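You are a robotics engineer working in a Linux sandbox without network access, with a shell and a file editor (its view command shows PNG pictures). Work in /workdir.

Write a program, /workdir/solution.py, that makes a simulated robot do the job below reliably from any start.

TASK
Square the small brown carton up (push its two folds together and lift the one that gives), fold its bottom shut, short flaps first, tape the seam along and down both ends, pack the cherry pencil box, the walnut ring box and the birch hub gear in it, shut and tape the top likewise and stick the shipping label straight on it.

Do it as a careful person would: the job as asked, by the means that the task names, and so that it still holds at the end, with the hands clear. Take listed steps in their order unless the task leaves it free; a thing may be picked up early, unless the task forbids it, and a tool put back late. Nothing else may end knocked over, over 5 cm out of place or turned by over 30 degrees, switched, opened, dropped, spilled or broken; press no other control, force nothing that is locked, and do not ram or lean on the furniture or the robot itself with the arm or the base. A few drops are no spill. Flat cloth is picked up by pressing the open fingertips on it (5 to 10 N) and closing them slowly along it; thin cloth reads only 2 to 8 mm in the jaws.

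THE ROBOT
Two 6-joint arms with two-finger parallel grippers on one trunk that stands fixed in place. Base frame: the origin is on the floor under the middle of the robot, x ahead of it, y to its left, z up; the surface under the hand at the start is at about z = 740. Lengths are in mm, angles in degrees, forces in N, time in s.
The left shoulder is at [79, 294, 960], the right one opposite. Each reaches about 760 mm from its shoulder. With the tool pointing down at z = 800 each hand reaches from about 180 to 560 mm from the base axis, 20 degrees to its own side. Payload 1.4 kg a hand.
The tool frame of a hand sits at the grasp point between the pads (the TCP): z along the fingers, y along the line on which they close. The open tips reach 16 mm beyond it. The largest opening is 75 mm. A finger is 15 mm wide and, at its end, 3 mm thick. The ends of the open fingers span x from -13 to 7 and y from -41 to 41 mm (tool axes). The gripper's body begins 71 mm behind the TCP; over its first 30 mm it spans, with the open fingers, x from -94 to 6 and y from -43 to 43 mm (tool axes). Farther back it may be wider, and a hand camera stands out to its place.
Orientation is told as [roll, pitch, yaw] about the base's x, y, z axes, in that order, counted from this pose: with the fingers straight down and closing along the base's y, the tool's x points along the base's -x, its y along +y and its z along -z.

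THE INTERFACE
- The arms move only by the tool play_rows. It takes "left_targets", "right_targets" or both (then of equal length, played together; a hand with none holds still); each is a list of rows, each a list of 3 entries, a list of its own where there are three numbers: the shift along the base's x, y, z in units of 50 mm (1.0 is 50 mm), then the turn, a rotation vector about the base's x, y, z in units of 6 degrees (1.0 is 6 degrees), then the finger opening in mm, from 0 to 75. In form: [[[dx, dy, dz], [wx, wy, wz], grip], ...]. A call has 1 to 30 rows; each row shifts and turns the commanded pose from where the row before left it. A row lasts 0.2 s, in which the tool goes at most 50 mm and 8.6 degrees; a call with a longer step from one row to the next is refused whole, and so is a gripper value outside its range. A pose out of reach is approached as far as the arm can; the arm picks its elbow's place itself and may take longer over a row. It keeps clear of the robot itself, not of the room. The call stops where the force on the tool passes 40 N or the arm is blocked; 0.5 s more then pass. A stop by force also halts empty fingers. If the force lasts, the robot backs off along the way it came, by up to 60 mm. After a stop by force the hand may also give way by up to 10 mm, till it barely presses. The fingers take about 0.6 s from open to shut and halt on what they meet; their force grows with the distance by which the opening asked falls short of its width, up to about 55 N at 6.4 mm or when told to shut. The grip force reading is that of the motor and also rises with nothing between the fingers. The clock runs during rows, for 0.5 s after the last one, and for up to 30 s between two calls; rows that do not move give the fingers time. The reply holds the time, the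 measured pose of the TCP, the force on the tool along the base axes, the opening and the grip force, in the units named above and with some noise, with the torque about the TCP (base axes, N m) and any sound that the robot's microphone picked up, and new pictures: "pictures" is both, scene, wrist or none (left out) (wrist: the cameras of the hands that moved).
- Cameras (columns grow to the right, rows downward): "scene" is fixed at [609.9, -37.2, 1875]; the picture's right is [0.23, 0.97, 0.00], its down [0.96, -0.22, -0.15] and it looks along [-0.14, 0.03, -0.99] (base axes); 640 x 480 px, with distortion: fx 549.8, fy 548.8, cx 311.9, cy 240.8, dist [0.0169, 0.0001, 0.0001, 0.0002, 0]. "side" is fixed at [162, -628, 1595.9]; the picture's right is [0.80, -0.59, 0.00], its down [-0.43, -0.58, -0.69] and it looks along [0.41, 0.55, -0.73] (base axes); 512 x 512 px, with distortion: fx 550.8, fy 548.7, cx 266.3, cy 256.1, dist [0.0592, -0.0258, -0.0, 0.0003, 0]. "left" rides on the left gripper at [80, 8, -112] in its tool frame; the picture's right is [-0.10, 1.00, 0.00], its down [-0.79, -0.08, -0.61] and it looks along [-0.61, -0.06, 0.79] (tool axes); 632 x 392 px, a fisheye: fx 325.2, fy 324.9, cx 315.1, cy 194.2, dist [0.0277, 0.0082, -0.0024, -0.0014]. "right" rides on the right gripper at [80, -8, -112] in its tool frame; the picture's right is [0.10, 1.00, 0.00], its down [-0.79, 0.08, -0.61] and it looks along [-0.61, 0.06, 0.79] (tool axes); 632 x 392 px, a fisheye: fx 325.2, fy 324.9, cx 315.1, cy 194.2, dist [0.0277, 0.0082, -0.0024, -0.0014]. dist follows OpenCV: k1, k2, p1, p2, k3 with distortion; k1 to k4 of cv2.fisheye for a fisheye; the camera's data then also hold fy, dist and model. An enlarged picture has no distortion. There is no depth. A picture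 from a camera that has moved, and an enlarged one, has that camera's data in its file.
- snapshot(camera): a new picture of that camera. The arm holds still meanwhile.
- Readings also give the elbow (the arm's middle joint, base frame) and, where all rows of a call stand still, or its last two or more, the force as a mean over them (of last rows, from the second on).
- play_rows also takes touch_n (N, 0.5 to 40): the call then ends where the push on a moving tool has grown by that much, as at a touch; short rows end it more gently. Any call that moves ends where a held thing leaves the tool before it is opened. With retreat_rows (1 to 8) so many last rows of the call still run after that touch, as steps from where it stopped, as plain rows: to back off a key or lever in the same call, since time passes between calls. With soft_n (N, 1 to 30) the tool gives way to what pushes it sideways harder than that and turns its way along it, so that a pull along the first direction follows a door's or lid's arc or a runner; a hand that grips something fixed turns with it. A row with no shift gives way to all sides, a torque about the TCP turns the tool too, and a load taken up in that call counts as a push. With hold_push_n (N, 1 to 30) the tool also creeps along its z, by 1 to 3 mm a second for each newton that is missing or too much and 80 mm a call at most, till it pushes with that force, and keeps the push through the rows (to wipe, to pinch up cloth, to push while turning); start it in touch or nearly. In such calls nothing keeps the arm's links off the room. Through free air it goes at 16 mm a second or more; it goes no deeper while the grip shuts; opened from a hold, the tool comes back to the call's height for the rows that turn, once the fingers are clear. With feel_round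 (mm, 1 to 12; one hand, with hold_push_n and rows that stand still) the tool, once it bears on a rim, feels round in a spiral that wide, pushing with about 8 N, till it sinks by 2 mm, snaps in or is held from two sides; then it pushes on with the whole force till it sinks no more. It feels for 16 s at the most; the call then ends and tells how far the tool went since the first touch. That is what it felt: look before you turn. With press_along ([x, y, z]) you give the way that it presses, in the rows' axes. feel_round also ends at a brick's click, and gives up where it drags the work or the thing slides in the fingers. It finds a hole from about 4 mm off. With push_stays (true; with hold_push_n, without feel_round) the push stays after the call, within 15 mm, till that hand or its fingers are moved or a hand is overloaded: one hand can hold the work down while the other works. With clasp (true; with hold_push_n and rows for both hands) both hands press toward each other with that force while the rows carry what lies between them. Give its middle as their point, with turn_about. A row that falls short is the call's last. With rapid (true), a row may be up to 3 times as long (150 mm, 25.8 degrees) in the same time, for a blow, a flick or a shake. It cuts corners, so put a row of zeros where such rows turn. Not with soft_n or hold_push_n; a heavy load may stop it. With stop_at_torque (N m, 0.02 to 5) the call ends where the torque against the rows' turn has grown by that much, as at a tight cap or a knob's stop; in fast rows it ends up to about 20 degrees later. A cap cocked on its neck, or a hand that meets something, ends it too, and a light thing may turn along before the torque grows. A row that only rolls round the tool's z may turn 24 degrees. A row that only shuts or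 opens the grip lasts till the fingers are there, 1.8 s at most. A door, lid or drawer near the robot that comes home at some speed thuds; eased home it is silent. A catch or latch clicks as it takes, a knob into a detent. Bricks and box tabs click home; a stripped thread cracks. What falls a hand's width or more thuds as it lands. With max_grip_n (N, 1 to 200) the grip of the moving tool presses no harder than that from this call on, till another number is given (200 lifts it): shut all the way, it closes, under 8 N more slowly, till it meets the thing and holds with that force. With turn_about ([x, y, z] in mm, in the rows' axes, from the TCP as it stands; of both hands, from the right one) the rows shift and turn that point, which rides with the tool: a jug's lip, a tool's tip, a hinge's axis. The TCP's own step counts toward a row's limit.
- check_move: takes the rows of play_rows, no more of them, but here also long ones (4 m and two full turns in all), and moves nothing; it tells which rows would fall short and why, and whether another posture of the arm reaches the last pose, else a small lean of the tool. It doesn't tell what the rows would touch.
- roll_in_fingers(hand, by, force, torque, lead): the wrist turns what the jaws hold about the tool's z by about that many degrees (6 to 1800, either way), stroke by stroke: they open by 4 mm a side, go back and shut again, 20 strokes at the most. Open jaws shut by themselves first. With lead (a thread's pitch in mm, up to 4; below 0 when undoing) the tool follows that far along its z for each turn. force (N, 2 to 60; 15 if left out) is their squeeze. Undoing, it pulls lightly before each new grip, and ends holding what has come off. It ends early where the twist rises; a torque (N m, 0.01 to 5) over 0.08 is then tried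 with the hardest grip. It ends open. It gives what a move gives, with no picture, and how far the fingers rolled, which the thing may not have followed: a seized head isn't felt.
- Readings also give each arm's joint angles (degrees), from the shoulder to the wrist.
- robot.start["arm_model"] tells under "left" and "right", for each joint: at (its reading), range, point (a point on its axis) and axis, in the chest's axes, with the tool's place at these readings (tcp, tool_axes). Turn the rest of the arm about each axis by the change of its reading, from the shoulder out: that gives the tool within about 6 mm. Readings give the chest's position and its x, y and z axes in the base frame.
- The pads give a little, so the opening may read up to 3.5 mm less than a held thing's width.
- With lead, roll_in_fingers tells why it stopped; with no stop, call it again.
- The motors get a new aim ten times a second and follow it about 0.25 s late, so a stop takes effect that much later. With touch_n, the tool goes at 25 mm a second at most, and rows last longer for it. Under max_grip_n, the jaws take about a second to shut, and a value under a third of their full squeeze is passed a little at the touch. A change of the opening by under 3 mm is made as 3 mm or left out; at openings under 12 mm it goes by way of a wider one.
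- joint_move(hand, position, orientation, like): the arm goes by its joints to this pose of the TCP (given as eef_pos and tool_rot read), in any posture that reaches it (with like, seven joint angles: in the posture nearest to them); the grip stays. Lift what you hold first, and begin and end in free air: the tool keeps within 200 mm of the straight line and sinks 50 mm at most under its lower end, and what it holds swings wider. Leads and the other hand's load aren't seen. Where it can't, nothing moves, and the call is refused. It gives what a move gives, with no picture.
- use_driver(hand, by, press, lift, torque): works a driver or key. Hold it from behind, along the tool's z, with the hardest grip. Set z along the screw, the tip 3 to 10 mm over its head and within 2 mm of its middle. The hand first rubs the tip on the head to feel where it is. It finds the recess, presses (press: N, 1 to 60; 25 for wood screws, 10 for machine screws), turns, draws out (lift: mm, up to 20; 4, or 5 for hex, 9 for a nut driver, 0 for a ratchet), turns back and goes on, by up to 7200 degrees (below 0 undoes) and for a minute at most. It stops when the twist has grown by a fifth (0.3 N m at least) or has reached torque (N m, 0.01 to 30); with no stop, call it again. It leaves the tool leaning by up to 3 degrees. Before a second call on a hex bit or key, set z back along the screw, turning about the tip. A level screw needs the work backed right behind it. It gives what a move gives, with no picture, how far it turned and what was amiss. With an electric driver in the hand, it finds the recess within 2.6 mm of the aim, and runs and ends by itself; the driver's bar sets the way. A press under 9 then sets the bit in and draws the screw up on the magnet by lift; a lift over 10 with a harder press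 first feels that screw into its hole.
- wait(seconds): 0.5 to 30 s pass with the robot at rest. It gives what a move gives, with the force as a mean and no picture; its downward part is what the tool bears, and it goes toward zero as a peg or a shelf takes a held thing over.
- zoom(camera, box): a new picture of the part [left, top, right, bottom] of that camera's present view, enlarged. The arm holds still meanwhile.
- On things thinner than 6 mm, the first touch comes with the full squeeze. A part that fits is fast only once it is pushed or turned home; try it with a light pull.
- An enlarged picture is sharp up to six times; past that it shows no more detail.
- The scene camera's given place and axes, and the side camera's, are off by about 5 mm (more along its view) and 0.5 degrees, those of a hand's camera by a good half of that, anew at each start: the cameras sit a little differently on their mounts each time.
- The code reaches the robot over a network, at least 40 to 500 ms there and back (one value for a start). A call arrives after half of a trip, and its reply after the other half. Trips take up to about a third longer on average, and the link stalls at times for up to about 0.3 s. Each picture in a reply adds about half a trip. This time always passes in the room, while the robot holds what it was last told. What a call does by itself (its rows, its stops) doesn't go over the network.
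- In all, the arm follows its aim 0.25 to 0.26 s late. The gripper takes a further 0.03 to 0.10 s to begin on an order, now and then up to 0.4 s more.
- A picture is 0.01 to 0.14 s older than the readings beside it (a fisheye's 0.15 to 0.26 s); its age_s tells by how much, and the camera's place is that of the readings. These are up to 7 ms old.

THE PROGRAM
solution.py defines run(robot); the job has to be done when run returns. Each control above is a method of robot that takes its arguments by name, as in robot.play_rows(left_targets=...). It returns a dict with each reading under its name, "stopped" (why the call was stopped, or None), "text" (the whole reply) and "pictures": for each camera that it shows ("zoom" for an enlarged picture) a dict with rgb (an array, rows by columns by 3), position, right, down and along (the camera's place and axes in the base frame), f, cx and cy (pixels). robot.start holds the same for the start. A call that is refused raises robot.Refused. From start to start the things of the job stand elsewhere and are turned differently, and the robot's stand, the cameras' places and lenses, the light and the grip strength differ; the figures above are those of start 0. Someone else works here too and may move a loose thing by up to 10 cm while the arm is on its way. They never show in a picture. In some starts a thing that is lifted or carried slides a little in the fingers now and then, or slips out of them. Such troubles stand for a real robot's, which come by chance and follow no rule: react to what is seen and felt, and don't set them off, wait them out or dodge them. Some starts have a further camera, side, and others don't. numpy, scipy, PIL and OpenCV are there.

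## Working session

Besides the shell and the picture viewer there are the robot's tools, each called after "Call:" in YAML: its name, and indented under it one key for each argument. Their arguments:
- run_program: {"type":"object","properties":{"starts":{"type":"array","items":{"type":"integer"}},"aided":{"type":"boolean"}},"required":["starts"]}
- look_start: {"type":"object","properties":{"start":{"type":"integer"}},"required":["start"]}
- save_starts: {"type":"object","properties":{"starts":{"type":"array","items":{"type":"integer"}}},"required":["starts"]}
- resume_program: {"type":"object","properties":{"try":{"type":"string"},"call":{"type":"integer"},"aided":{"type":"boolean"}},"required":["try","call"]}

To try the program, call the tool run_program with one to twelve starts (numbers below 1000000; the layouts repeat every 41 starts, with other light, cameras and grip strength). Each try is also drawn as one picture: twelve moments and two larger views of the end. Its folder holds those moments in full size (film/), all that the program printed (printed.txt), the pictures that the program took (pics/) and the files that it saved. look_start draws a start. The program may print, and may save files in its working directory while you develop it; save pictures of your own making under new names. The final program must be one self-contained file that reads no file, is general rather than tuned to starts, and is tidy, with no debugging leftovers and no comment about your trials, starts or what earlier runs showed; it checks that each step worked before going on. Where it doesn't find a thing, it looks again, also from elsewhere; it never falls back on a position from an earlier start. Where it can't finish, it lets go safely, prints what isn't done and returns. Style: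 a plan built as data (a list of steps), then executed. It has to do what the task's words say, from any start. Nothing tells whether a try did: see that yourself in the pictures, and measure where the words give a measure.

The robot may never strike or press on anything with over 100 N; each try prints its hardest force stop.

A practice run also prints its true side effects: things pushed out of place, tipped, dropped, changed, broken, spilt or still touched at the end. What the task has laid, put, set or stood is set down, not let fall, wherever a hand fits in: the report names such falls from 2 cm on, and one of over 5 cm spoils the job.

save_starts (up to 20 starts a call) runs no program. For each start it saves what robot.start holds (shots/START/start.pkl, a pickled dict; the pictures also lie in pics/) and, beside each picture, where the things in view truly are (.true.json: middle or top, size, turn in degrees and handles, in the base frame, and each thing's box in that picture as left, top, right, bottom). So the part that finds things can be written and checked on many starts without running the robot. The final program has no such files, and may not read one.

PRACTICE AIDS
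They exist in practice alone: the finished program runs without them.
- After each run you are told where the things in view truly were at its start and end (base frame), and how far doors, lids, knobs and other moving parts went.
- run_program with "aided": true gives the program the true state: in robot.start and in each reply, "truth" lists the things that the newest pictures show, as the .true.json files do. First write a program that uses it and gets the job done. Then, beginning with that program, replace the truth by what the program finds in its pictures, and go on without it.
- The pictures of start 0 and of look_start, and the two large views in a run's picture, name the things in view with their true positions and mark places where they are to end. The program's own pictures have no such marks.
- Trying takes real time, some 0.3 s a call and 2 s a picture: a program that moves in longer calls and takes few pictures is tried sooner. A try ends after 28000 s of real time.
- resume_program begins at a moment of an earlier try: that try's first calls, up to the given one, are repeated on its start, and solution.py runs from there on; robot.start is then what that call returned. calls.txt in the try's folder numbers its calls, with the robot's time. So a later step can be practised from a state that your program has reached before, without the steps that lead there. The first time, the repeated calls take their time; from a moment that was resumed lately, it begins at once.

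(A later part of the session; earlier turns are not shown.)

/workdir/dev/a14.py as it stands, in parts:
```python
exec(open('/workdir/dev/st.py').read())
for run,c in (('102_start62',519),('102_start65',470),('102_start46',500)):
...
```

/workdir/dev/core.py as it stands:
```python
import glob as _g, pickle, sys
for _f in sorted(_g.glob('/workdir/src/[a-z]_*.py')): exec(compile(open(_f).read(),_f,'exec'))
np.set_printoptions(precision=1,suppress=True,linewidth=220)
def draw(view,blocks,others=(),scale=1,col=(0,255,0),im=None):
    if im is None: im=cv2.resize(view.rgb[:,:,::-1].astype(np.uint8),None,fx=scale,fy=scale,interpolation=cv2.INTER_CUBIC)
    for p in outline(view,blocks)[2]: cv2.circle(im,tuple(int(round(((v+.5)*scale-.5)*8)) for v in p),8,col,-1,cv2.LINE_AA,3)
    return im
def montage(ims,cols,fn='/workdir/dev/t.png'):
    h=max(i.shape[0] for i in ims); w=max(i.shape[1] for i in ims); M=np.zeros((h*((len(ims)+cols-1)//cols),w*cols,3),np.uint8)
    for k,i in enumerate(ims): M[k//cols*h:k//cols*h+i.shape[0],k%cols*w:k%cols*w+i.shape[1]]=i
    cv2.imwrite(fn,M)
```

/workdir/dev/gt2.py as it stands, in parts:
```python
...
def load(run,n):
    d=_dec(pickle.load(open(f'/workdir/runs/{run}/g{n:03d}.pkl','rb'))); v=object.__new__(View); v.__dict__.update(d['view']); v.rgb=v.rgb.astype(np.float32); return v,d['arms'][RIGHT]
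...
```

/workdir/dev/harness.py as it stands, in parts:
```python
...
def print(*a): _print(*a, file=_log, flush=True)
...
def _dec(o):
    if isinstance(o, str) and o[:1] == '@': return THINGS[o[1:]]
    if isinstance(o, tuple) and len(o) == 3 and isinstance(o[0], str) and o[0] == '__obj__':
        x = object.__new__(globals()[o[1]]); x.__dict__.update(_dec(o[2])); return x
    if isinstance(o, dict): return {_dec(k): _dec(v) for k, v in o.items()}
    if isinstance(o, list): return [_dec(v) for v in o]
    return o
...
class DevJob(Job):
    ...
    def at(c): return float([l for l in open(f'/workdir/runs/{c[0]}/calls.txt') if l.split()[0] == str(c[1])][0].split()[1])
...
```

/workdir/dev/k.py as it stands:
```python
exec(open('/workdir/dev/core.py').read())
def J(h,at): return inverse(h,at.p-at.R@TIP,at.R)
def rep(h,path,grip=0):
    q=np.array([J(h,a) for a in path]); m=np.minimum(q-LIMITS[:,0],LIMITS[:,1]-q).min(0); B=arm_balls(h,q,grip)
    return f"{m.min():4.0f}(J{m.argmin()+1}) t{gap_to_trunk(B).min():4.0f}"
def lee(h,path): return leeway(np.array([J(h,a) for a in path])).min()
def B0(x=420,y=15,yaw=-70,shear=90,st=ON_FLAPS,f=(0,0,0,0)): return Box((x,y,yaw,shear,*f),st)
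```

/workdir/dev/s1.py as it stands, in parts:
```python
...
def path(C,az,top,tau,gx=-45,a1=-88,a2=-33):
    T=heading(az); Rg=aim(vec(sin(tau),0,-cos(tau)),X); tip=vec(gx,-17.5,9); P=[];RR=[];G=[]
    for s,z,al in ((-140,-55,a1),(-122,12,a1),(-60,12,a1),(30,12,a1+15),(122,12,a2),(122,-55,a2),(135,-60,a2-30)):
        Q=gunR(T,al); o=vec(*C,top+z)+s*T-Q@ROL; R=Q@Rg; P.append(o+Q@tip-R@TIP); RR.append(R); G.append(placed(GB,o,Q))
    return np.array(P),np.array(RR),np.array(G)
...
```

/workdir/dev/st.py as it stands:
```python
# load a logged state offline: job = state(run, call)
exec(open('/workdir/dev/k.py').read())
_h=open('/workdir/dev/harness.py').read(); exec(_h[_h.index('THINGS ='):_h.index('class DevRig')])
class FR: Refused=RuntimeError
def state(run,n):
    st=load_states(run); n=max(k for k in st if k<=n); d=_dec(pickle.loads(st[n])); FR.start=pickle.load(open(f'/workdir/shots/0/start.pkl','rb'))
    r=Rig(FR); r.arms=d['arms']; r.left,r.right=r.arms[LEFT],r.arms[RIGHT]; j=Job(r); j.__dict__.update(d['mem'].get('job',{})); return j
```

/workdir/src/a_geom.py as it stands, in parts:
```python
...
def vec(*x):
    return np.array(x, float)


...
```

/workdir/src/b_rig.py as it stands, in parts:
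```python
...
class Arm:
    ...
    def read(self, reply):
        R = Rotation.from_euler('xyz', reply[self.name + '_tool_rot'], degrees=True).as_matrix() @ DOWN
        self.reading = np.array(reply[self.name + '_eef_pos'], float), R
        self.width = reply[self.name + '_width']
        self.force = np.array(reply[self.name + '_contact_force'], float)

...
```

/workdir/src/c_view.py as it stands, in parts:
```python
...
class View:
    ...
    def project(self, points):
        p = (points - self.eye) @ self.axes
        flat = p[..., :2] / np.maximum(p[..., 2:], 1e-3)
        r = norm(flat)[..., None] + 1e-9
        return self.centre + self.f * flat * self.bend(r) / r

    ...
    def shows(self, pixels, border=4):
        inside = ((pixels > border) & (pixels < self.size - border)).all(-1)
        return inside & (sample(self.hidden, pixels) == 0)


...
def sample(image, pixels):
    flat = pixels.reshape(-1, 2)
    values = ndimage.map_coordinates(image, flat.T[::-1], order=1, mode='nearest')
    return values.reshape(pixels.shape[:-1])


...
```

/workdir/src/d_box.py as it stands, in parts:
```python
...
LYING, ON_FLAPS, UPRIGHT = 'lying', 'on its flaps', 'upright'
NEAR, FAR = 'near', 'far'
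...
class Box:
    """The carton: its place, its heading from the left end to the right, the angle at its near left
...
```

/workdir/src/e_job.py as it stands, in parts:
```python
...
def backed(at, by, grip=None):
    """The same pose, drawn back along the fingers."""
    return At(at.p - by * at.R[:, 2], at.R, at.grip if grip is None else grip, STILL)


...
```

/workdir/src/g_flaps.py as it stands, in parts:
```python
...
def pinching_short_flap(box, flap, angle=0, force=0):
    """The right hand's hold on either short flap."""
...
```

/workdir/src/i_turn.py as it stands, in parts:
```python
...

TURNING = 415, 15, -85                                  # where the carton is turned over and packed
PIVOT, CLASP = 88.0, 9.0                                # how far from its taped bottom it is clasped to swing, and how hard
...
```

View /workdir/runs/103_start91/film.png

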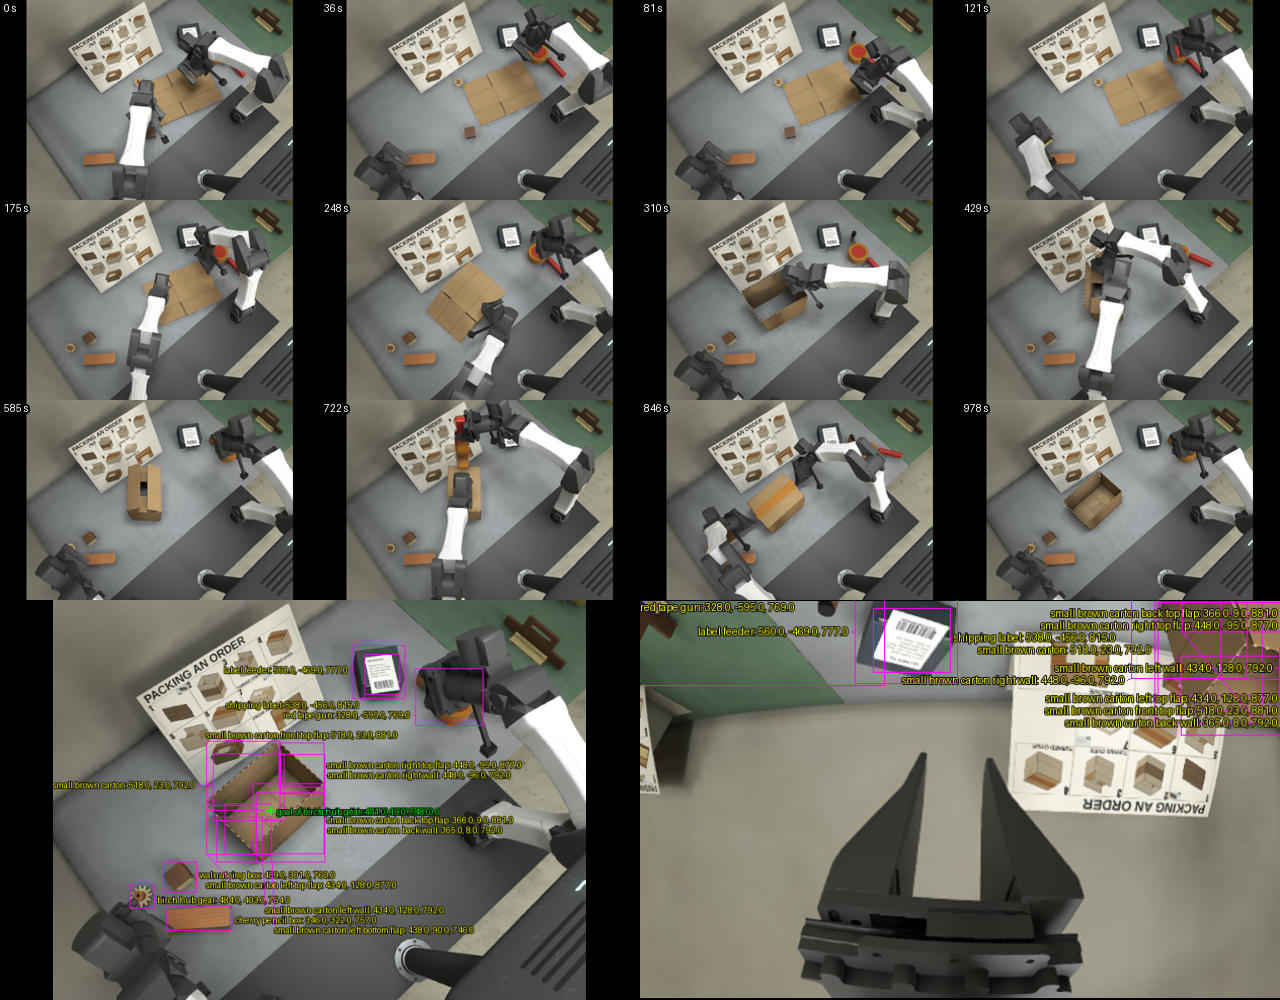

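```bash
cd /workdir; ls runs/103_start91 runs/103_start91/film; ls runs/103_start91/pics | grep png | tail -42 | tr '\n' ' '; awk '$1>=455' runs/103_start91/calls.txt | awk '{printf "%s:%s:%s ", $1,$2,substr($4,1,4)}'
```

```text
runs/103_start91:
calls.txt
film
film.png
pics
printed.txt
solution.py

runs/103_start91/film:
00_0s.png
01_36s.png
02_81s.png
03_121s.png
04_175s.png
05_248s.png
06_310s.png
07_429s.png
08_585s.png
09_722s.png
10_846s.png
11_978s.png
420_zoom.png 421_right.png 425_zoom.png 426_right.png 429_zoom.png 430_right.png 436_right.png 441_right.png 497_left.png 498_zoom.png 499_left.png 505_zoom.png 506_left.png 507_right.png 526_zoom.png 527_left.png 528_right.png 548_zoom.png 549_left.png 550_right.png 551_left.png 552_right.png 556_zoom.png 557_right.png 569_zoom.png 572_left.png 573_zoom.png 576_right.png 577_zoom.png 580_left.png 581_zoom.png 584_right.png 585_zoom.png 592_zoom.png 595_left.png 596_zoom.png 599_right.png 600_zoom.png 603_left.png 604_zoom.png 607_right.png 608_zoom.png 455:811.6:wait 456:811.8:zoom 457:812.1:snap 458:812.4:snap 459:814.9:play 460:816.2:wait 461:817.2:play 462:818.5:wait 463:819.5:play 464:820.9:wait 465:822.2:play 466:823.9:play 467:825.3:wait 468:829.0:play 469:830.4:wait 470:831.8:play 471:833.1:wait 472:834.9:play 473:836.6:play 474:837.7:play 475:839.4:play 476:840.9:wait 477:841.0:zoom 478:841.4:snap 479:841.7:snap 480:844.3:play 481:845.7:wait 482:846.6:play 483:848.0:wait 484:849.5:play 485:851.2:play 486:852.6:wait 487:856.3:play 488:857.7:wait 489:861.8:play 490:863.2:wait 491:866.9:play 492:868.4:wait 493:871.8:play 494:873.2:wait 495:874.9:play 496:876.6:play 497:878.0:wait 498:878.2:zoom 499:878.6:snap 500:878.9:snap 501:880.2:snap 502:880.5:snap 503:883.2:play 504:886.5:play 505:887.9:wait 506:888.1:zoom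 507:888.5:snap 508:890.3:play 509:891.7:wait 510:893.2:play 511:894.7:play 512:896.0:play 513:897.4:play 514:898.9:play 515:900.4:play 516:903.1:play 517:904.6:wait 518:904.8:zoom 519:907.6:play 520:909.0:wait 521:909.2:snap 522:909.6:zoom 523:913.3:play 524:914.8:wait 525:914.9:snap 526:915.2:zoom 527:919.4:play 528:920.8:wait 529:921.0:snap 530:921.3:zoom 531:926.6:play 532:928.0:wait 533:928.2:snap 534:928.6:zoom 535:930.8:play 536:932.1:play 537:936.8:play 538:940.3:play 539:941.7:wait 540:942.0:zoom 541:945.2:play 542:946.6:wait 543:946.9:snap 544:947.2:zoom 545:951.0:play 546:952.4:wait 547:952.6:snap 548:952.9:zoom 549:957.2:play 550:958.6:wait 551:958.8:snap 552:959.1:zoom 553:964.4:play 554:965.8:wait 555:966.1:snap 556:966.5:zoom 557:968.7:play 558:970.1:play 559:974.8:play 560:978.3:play 
```

```bash
cd /workdir; python3 - <<'E'
def sub(f,a,b,n=1):
    s=open(f).read(); assert s.count(a)==n,(f,a,s.count(a)); open(f,'w').write(s.replace(a,b))
sub('src/i_turn.py',"TURNING = 415, 15, -85                                  #","TURNING = vec(415, 15, -85)                             #")
E
grep -n TURNING src/*.py | cut -c1-170
cat > dev/a15.py <<'E'
exec(open('/workdir/dev/st.py').read())
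for pl in ((415,15,-85),(405,20,-85),(395,25,-85),(445,10,-90)):
    b=Box((*pl,90,0,0,0,0),UPRIGHT); p=pinching_short_flap(b,RIGHT); print(pl,rep(RIGHT,[p,backed(p,85)]))
E
python3 dev/a15.py
for r in 85 88 90; do echo; echo $r; ls runs/103_start$r/pics | grep png | tr '\n' ' ' | sed 's/\.png//g'; done
```

```text
src/h_tape.py:8:FOR_TURNING = [Hold(RIGHT, GUN, (x, -17.5, z), tool(0, lean), worth=worth) for x, z, lean, worth in
src/h_tape.py:33:        hold = pick(job, *FOR_TURNING)
src/h_tape.py:42:        ease = [min(hold.ease(job, place, job.blocks(GUN)), 0) for hold in FOR_TURNING]
src/h_tape.py:43:        put(job, pick(job, *(hold for hold, e in zip(FOR_TURNING, ease) if e > max(ease) - 4)), place)
src/i_turn.py:4:TURNING = vec(415, 15, -85)                             # where the carton is turned over and packed
src/i_turn.py:43:    job.move(5, **pivots(TURNING, height - 3, rolls, force=CLASP - 1))
src/i_turn.py:45:    job.move(rows=5, **pivots(TURNING, height, rolls))
src/i_turn.py:46:    job.move(10, **together(pivots(TURNING, height + 3, rolls, 15), pivots(TURNING, height + 20, rolls, 35)))
src/i_turn.py:47:    job.box = job.box.but(**dict(zip(NUMBERS, TURNING)))
src/i_turn.py:55:    if job.box.stance == ON_FLAPS and (np.abs(job.box.numbers[:3] - TURNING) > (25, 25, 8)).any():
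src/i_turn.py:58:        carry(job, *(pivots(start + t * (TURNING - start), 131, rolls + t * ((0, 35) - rolls), force=CLASP) for t in (0, 0.5, 1)))
src/i_turn.py:74:    carry(job, pivots(start, HANGING, (10, 20), force=CLASP), pivots(TURNING, HANGING, (45, 48), force=CLASP))
src/i_turn.py:76:        carry(job, *(pivots(TURNING, HANGING, rolls, force=force) for rolls in ((25, 60), (45, 40), (30, 48))))
src/i_turn.py:78:    job.box = Box((*TURNING, 90, 0, 0, 0, 0), UPRIGHT)
src/j_pack.py:30:            lying(*FORMING[:2], FORMING[2] + 10, (430, 250, 60)), lying(*TURNING, (330, 220, 60))]
src/j_pack.py:35:    box = job.box if job.box.stance == UPRIGHT else Box((*(TURNING + 15 * Y), 90, 0, 0, 0, 0), UPRIGHT)
src/j_pack.py:82:    far_off = (np.abs(job.box.numbers[:3] - TURNING) > (25, 25, 8)).any()
src/j_pack.py:84:        shift_box(job, TURNING + (-10, 5, 0))
(415, 15, -85)   55(J4) t  58
(405, 20, -85)   55(J4) t  58
(395, 25, -85)   54(J4) t  58
(445, 10, -90)   55(J4) t  60

85
000_left 000_right 000_scene 000_side 005_scene 006_left 007_right 008_scene 011_left 015_left 020_right 023_right 028_zoom 029_zoom 030_zoom 032_zoom 033_zoom 035_zoom 036_zoom 040_left 043_left 049_right 053_right 058_zoom 059_left 070_zoom 071_left 090_zoom 091_left 097_zoom 098_left 113_zoom 114_left 120_zoom 121_left 136_zoom 137_left 140_zoom 141_left 163_zoom 164_left 165_right 178_zoom 179_left 180_right 185_zoom 186_left 187_right 190_zoom 191_left 192_right 206_zoom 207_left 208_right 212_zoom 213_left 223_zoom 227_left 232_zoom 233_left 234_right 242_zoom 243_left 244_right 248_zoom 249_right 266_zoom 267_right 270_zoom 271_right 287_zoom 288_right 292_zoom 293_right 309_zoom 310_right 311_left 321_zoom 322_left 335_zoom 336_right 341_zoom 342_right 356_zoom 357_left 367_zoom 368_right 372_zoom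 373_right 381_zoom 382_right 389_right 395_right 448_left 449_zoom 450_left 456_zoom 459_left 463_right 467_right 468_zoom 469_right 474_zoom 475_left 476_right 494_zoom 495_left 496_right 519_zoom 520_left 521_right 522_left 523_right 526_zoom 527_left 530_zoom 531_left 539_zoom 540_left 563_zoom 564_left 568_zoom 569_left 578_zoom 579_left 600_zoom 601_left 604_zoom 605_left 614_zoom 615_left 634_zoom 635_right 646_zoom 647_right 651_zoom 652_right 653_left 663_zoom 664_left 676_zoom 677_right 682_zoom 683_right 697_zoom 698_left 708_zoom 709_right 713_zoom 714_right 717_zoom 718_right 723_right 728_right 783_left 784_zoom 785_left 788_zoom 789_zoom 792_zoom 793_right 796_zoom 797_right 813_zoom 816_zoom 817_right 838_zoom 858_zoom 859_zoom 
88
000_left 000_right 000_scene 000_side 005_scene 006_left 007_right 008_scene 011_left 015_left 020_right 023_right 028_zoom 029_zoom 030_zoom 032_zoom 033_zoom 035_zoom 036_zoom 040_left 043_left 048_right 052_right 057_zoom 058_left 062_zoom 063_left 079_zoom 080_left 088_zoom 089_left 093_zoom 094_left 097_zoom 098_left 114_zoom 115_left 118_zoom 119_left 139_zoom 140_left 141_right 155_zoom 156_left 157_right 162_zoom 163_left 164_right 167_zoom 168_left 169_right 183_zoom 184_left 185_right 190_zoom 191_left 200_zoom 204_left 209_zoom 210_left 211_right 219_zoom 220_left 221_right 226_zoom 227_right 243_zoom 244_right 247_zoom 248_right 265_zoom 266_right 271_zoom 272_right 290_zoom 291_right 292_left 302_zoom 303_left 316_zoom 317_right 322_zoom 323_right 337_zoom 338_left 349_zoom 350_right 354_zoom 355_right 360_zoom 361_right 369_right 374_right 431_left 432_zoom 433_left 438_zoom 439_left 440_right 458_zoom 459_left 460_right 483_zoom 484_left 485_right 486_left 487_right 490_zoom 491_left 497_zoom 498_left 509_zoom 510_left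 531_zoom 532_left 537_zoom 538_left 545_zoom 546_left 568_zoom 569_left 574_zoom 575_left 585_zoom 586_left 607_zoom 608_right 619_zoom 620_right 624_zoom 625_right 626_left 635_zoom 636_left 649_zoom 650_right 655_zoom 656_right 669_zoom 670_left 681_zoom 682_right 686_zoom 687_right 696_zoom 697_right 706_right 711_right 776_left 777_zoom 778_left 781_zoom 786_zoom 789_left 793_right 797_zoom 798_right 803_zoom 804_right 819_zoom 820_zoom 824_zoom 825_right 834_zoom 835_right 845_zoom 848_zoom 849_right 871_zoom 891_zoom 892_zoom 
90
000_left 000_right 000_scene 000_side 005_scene 006_left 007_right 008_scene 011_left 015_left 020_right 024_right 029_zoom 030_zoom 031_zoom 033_zoom 034_zoom 036_zoom 037_zoom 041_left 045_left 050_right 054_right 060_zoom 061_left 065_zoom 066_left 089_zoom 091_left 092_right 105_zoom 106_left 107_right 112_zoom 113_left 114_right 117_zoom 118_left 119_right 133_zoom 134_left 135_right 140_zoom 141_left 151_zoom 155_left 160_zoom 161_left 162_right 170_zoom 171_left 172_right 177_zoom 178_right 195_zoom 196_right 199_zoom 200_right 216_zoom 217_right 223_zoom 224_right 245_zoom 246_right 247_left 257_zoom 258_left 271_zoom 272_right 277_zoom 278_right 292_zoom 293_left 303_zoom 304_right 309_zoom 310_right 313_zoom 314_right 319_right 324_right 381_left 382_zoom 383_left 388_zoom 389_left 390_right 411_zoom 412_left 413_right 433_zoom 434_left 435_right 436_left 437_right 441_zoom 442_left 447_zoom 448_left 455_zoom 456_left 476_zoom 477_left 482_zoom 483_left 491_zoom 492_left 510_zoom 511_left 521_zoom 522_left 529_zoom 530_left 547_zoom 548_right 559_zoom 560_right 564_zoom 565_right 566_left 576_zoom 577_left 589_zoom 590_right 595_zoom 596_right 610_zoom 611_left 621_zoom 622_right 626_zoom 627_right 632_zoom 633_right 641_right 645_right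 698_left 699_zoom 700_left 704_zoom 705_right 710_zoom 711_right 724_zoom 725_zoom 728_zoom 729_right 737_zoom 738_right 745_zoom 748_left 752_right 755_zoom 758_zoom 759_right 764_zoom 765_right 776_zoom 779_zoom 780_right 796_zoom 817_zoom 818_zoom 
```

```bash
cd /workdir; cat dev/mv.py | head -20; python3 dev/mv.py 0.62 4 '103_start85/pics/448_left.png' '103_start85/pics/449_zoom.png' '103_start85/pics/450_left.png' '103_start85/pics/456_zoom.png' '103_start85/pics/468_zoom.png' '103_start85/pics/469_right.png' '103_start88/pics/803_zoom.png' '103_start88/pics/819_zoom.png' '103_start88/pics/820_zoom.png' '103_start88/pics/825_right.png' '103_start90/pics/728_zoom.png' '103_start90/pics/729_right.png' '103_start90/pics/737_zoom.png' '103_start90/pics/738_right.png' '103_start90/pics/758_zoom.png' '103_start90/pics/759_right.png'
```

```text
exec(open('/workdir/dev/core.py').read())
import glob
k=float(sys.argv[1]); n=int(sys.argv[2]); ims=[]
for a in sys.argv[3:]:
    for f in sorted(glob.glob('/workdir/runs/'+a)):
        im=cv2.imread(f); im=cv2.resize(im,None,fx=k*480/im.shape[0],fy=k*480/im.shape[0],interpolation=cv2.INTER_AREA); cv2.putText(im,f.split('start')[1][:22],(4,16),0,.5,(0,255,255),1); ims.append(im)
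montage(ims,n)
```

View /workdir/dev/t.png

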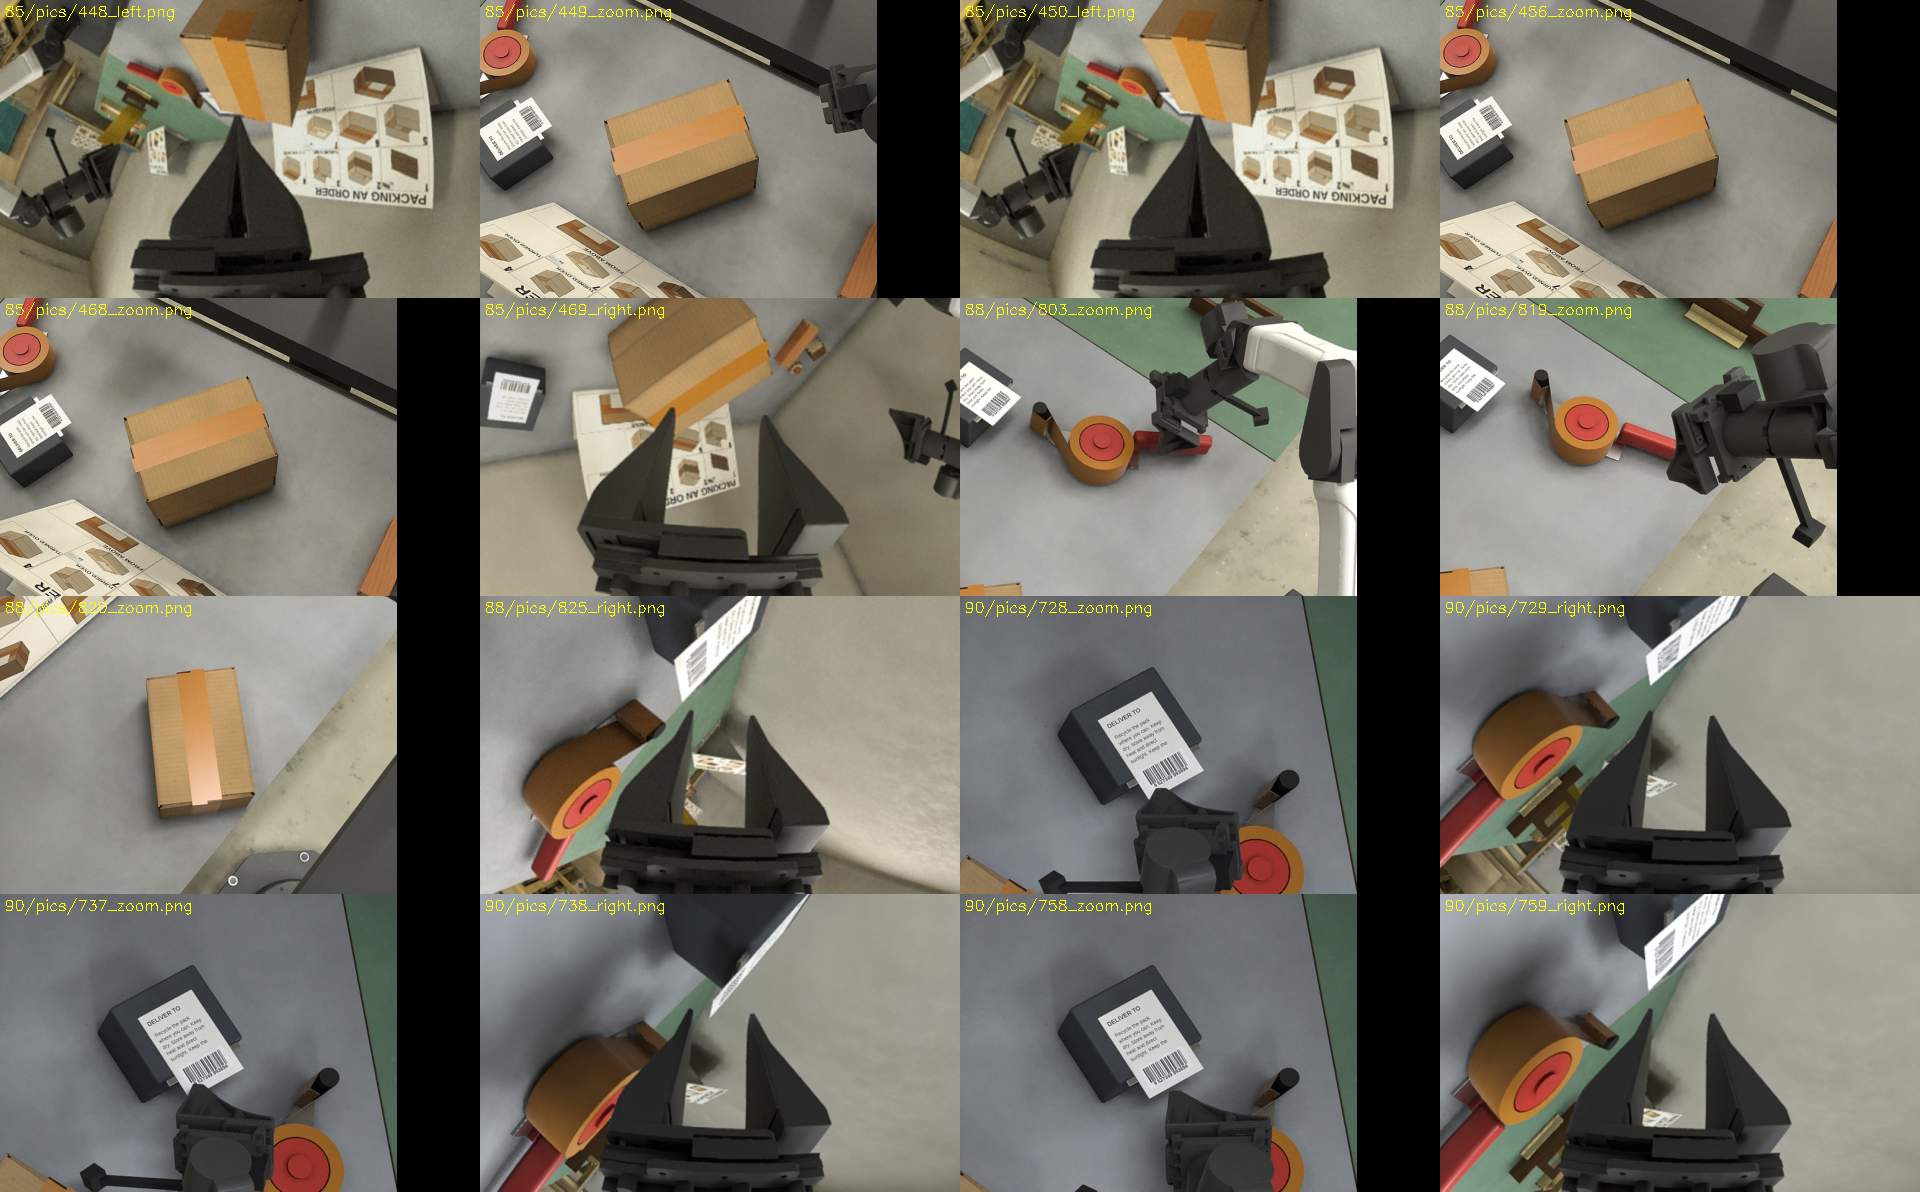

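```bash
cd /workdir; cat > dev/a16.py <<'E'
exec(open('/workdir/dev/st.py').read())
import glob,os
def mk(d):
    v=object.__new__(View); v.__dict__.update(d); v.rgb=v.rgb.astype(np.float32); return v
rows=[]
for run in sorted(glob.glob('/workdir/runs/09[2-9]_*')+glob.glob('/workdir/runs/10[0-2]_*')):
    for f in sorted(glob.glob(run+'/f[0-9]*.pkl')):
        if os.path.getsize(f)<100: continue
        d=pickle.load(open(f,'rb')); b=_dec(d['box'])
        if b.shear<70 or b[RIGHT]<50 or b[FAR]<25: continue
        T=d['truth']; e='top' if b.stance==UPRIGHT else 'bottom'
        a=[T[k]['now'] for k in (f'front {e} flap',f'back {e} flap') if k in T]
        if not a: continue
        vs=[mk(v) for v in d['views'] if v['eye'][2]>1700]
        if not vs: continue
        v=vs[0]
        P=np.array([[b.at(al,ac,3) for al in range(-24,25,8)] for ac in range(-60,61,4)]); px=v.project(P)
        if not v.shows(px).all(): continue
        prof=sample(v.rgb[...,0],px).mean(1)
        rows.append((min(a),max(a),prof.min()/np.percentile(prof,75),os.path.basename(run),os.path.basename(f),e))
sh=[r for r in rows if r[0]>85]; print(len(sh),sorted(round(r[2],2) for r in sh)[:15])
print([ (r[3],r[4]) for r in sorted(sh,key=lambda r:r[2])[:4]])
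for r in rows:
    if r[0]<=85: print(r[0],r[1],round(r[2],2),*r[3:])
E
python3 dev/a16.py
```

```text
211 [np.float32(0.29), np.float32(0.31), np.float32(0.38), np.float32(0.49), np.float32(0.63), np.float32(0.64), np.float32(0.66), np.float32(0.67), np.float32(0.67), np.float32(0.67), np.float32(0.69), np.float32(0.69), np.float32(0.7), np.float32(0.7), np.float32(0.7)]
[('102_start46', 'f657.pkl'), ('097_start46', 'f653.pkl'), ('097_start69', 'f781.pkl'), ('100_start46', 'f402.pkl')]
-9.1 61.9 0.15 092_start41 f218.pkl bottom
-9.1 62.1 0.16 092_start41 f224.pkl bottom
-9.1 62.2 0.16 092_start41 f228.pkl bottom
4.0 64.0 0.19 092_start41 f232.pkl bottom
5.0 64.6 0.12 092_start41 f236.pkl bottom
1.4 32.7 0.23 092_start41 f258.pkl bottom
1.4 32.7 0.3 092_start41 f262.pkl bottom
-0.9 64.4 0.12 092_start41 f270.pkl bottom
6.5 64.6 0.08 092_start41 f276.pkl bottom
6.4 65.1 0.08 092_start41 f280.pkl bottom
6.1 65.0 0.07 092_start41 f284.pkl bottom
6.4 65.1 0.07 092_start41 f288.pkl bottom
-2.3 63.2 0.1 092_start42 f223.pkl bottom
5.8 34.1 0.25 092_start42 f259.pkl bottom
5.8 34.1 0.26 092_start42 f263.pkl bottom
2.8 63.6 0.15 092_start42 f271.pkl bottom
-2.0 63.2 0.02 092_start43 f249.pkl bottom
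4.0 34.4 0.05 092_start43 f275.pkl bottom
4.0 34.4 0.14 092_start43 f279.pkl bottom
1.1 63.4 0.01 092_start43 f287.pkl bottom
-3.0 63.0 0.06 092_start48 f282.pkl bottom
6.7 63.6 0.04 092_start48 f296.pkl bottom
-1.4 63.1 0.33 092_start50 f269.pkl bottom
6.0 35.2 0.27 092_start50 f293.pkl bottom
6.0 35.2 0.58 092_start50 f297.pkl bottom
6.0 63.5 0.26 092_start50 f305.pkl bottom
-2.1 63.7 0.06 092_start53 f243.pkl bottom
-1.4 63.5 0.18 092_start56 f223.pkl bottom
1.0 63.4 0.24 092_start56 f522.pkl top
-1.4 63.9 0.1 092_start59 f229.pkl bottom
-2.8 62.3 0.18 092_start66 f272.pkl bottom
1.0 62.7 0.16 092_start66 f580.pkl top
-1.6 63.3 0.1 092_start67 f281.pkl bottom
-1.6 63.7 0.08 092_start67 f287.pkl bottom
5.7 36.1 0.34 092_start67 f311.pkl bottom
5.7 36.1 0.2 092_start67 f315.pkl bottom
-4.8 62.5 0.07 092_start67 f323.pkl bottom
-4.9 62.9 0.08 092_start67 f329.pkl bottom
5.3 35.1 0.3 092_start67 f353.pkl bottom
5.3 35.1 0.3 092_start67 f357.pkl bottom
5.1 63.3 0.1 092_start67 f365.pkl bottom
9.2 64.4 0.1 092_start67 f371.pkl bottom
9.5 64.3 0.08 092_start67 f375.pkl bottom
9.6 64.3 0.06 092_start67 f379.pkl bottom
10.0 64.1 0.07 092_start67 f383.pkl bottom
-1.3 63.6 0.15 092_start76 f283.pkl bottom
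-2.7 63.2 0.03 097_start44 f304.pkl bottom
0.6 63.9 0.06 097_start44 f652.pkl top
-4.7 63.0 0.11 097_start46 f278.pkl bottom
-2.9 63.1 0.1 097_start46 f284.pkl bottom
-2.6 63.1 0.1 097_start46 f288.pkl bottom
2.3 63.3 0.09 097_start46 f292.pkl bottom
26.1 63.6 0.01 097_start46 f296.pkl bottom
0.6 64.0 0.06 097_start46 f624.pkl top
26.1 64.8 0.02 097_start46 f630.pkl top
-4.2 62.5 0.11 097_start51 f203.pkl bottom
5.4 29.5 0.88 097_start51 f253.pkl bottom
5.4 29.5 0.88 097_start51 f255.pkl bottom
5.4 29.5 0.88 097_start51 f259.pkl bottom
5.4 29.5 0.88 097_start51 f263.pkl bottom
5.4 29.5 0.22 097_start51 f267.pkl bottom
4.5 64.0 0.09 097_start51 f277.pkl bottom
-3.1 62.5 0.18 097_start51 f604.pkl top
5.4 35.3 0.4 097_start51 f630.pkl top
5.4 35.3 0.25 097_start51 f634.pkl top
-3.2 62.2 0.14 097_start51 f644.pkl top
-2.4 63.2 0.26 097_start58 f291.pkl bottom
-1.4 64.0 0.26 097_start61 f226.pkl bottom
0.6 63.5 0.3 097_start61 f559.pkl top
-4.0 62.8 0.14 097_start64 f240.pkl bottom
52.8 53.3 0.09 097_start64 f319.pkl bottom
52.8 53.3 0.08 097_start64 f323.pkl bottom
48.6 53.1 0.16 097_start64 f339.pkl bottom
48.6 53.1 0.03 097_start64 f343.pkl bottom
48.6 53.1 0.15 097_start64 f359.pkl bottom
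48.6 53.1 0.03 097_start64 f363.pkl bottom
-1.4 63.2 0.35 097_start69 f263.pkl bottom
0.6 63.5 0.31 097_start69 f591.pkl top
-1.4 63.3 0.11 097_start72 f237.pkl bottom
26.1 64.0 0.05 097_start72 f243.pkl bottom
0.9 62.6 0.09 097_start72 f555.pkl top
-3.9 62.8 0.15 097_start77 f224.pkl bottom
0.2 63.6 0.31 097_start77 f540.pkl top
-2.0 34.4 0.51 097_start77 f568.pkl top
-2.0 34.4 0.37 097_start77 f572.pkl top
-1.9 63.1 0.3 097_start77 f582.pkl top
1.1 34.9 0.52 097_start77 f608.pkl top
1.1 34.9 0.36 097_start77 f612.pkl top
1.1 63.1 0.34 097_start77 f622.pkl top
-2.3 62.6 0.04 097_start79 f266.pkl bottom
1.0 62.9 0.07 097_start79 f276.pkl bottom
1.5 62.7 0.05 097_start79 f280.pkl bottom
6.8 60.7 0.73 097_start79 f288.pkl bottom
6.8 61.1 0.06 097_start79 f296.pkl bottom
6.8 60.2 0.04 097_start79 f300.pkl bottom
6.8 28.7 0.93 097_start79 f316.pkl bottom
6.8 28.7 0.32 097_start79 f320.pkl bottom
5.5 63.5 0.04 097_start79 f330.pkl bottom
-4.9 62.1 0.15 097_start79 f658.pkl top
-1.9 62.3 0.14 097_start79 f672.pkl top
-1.1 62.3 0.15 097_start79 f684.pkl top
1.2 35.3 0.48 097_start79 f710.pkl top
1.2 35.3 0.24 097_start79 f714.pkl top
-2.2 62.3 0.14 097_start79 f724.pkl top
1.4 35.3 0.14 097_start79 f750.pkl top
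1.4 35.3 0.11 097_start79 f754.pkl top
-3.5 62.0 0.15 097_start79 f762.pkl top
1.4 35.4 0.13 097_start79 f788.pkl top
1.4 35.4 0.13 097_start79 f792.pkl top
-6.4 62.0 0.15 097_start79 f800.pkl top
-3.0 62.2 0.15 097_start79 f810.pkl top
-3.3 62.3 0.14 097_start79 f814.pkl top
-1.6 62.3 0.16 097_start79 f826.pkl top
-1.4 63.8 0.39 100_start45 f266.pkl bottom
0.9 63.4 0.33 100_start45 f594.pkl top
-1.4 64.2 0.09 100_start46 f287.pkl bottom
25.8 64.6 0.01 100_start46 f293.pkl bottom
-1.4 64.5 0.21 100_start49 f227.pkl bottom
1.0 63.9 0.13 100_start49 f551.pkl top
22.6 35.9 0.21 100_start49 f577.pkl top
22.6 35.9 0.23 100_start49 f581.pkl top
25.4 35.9 0.34 100_start49 f619.pkl top
25.4 35.9 0.24 100_start49 f623.pkl top
25.5 35.9 0.34 100_start49 f659.pkl top
25.5 35.9 0.28 100_start49 f663.pkl top
-1.4 63.9 0.15 100_start57 f277.pkl bottom
0.5 63.6 0.21 100_start57 f594.pkl top
-1.4 63.8 0.26 100_start58 f274.pkl bottom
0.7 63.8 0.27 100_start58 f595.pkl top
-1.4 64.6 0.12 100_start60 f256.pkl bottom
0.6 64.6 0.1 100_start60 f587.pkl top
-1.4 63.8 0.15 100_start64 f252.pkl bottom
0.6 64.3 0.26 100_start64 f581.pkl top
-1.4 63.8 0.27 100_start70 f248.pkl bottom
-1.4 63.2 0.09 100_start72 f243.pkl bottom
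26.5 63.9 0.05 100_start72 f249.pkl bottom
0.7 63.0 0.08 100_start72 f551.pkl top
25.8 63.8 0.05 100_start72 f557.pkl top
-1.4 64.4 0.19 100_start78 f232.pkl bottom
1.1 64.5 0.27 100_start78 f554.pkl top
-1.4 63.1 0.05 100_start79 f274.pkl bottom
1.0 62.8 0.14 100_start79 f614.pkl top
-1.4 63.7 0.1 102_start46 f291.pkl bottom
25.8 64.3 0.02 102_start46 f297.pkl bottom
0.8 63.5 0.08 102_start46 f626.pkl top
26.4 64.3 0.0 102_start46 f632.pkl top
-1.4 63.7 0.22 102_start47 f276.pkl bottom
0.8 63.1 0.13 102_start47 f605.pkl top
-1.4 64.3 0.22 102_start49 f227.pkl bottom
1.1 63.5 0.17 102_start49 f585.pkl top
-1.4 63.9 0.1 102_start52 f267.pkl bottom
0.2 63.7 0.18 102_start52 f586.pkl top
-1.4 62.7 0.05 102_start62 f271.pkl bottom
0.9 63.0 0.14 102_start62 f787.pkl top
-1.4 63.5 0.2 102_start63 f206.pkl bottom
0.9 63.5 0.14 102_start63 f537.pkl top
-1.4 63.1 0.15 102_start65 f226.pkl bottom
1.0 63.0 0.24 102_start65 f609.pkl top
-1.4 63.7 0.04 102_start68 f239.pkl bottom
0.2 63.3 0.2 102_start68 f571.pkl top
-1.4 63.2 0.3 102_start70 f248.pkl bottom
0.7 63.5 0.21 102_start70 f596.pkl top
-1.4 63.9 0.05 102_start71 f258.pkl bottom
0.8 63.8 0.13 102_start71 f598.pkl top
-1.4 62.5 0.05 102_start73 f252.pkl bottom
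0.4 63.2 0.2 102_start73 f575.pkl top
-1.4 63.7 0.12 102_start75 f242.pkl bottom
27.2 64.6 0.03 102_start75 f248.pkl bottom
0.9 63.0 0.09 102_start75 f573.pkl top
26.2 64.3 0.04 102_start75 f579.pkl top
```

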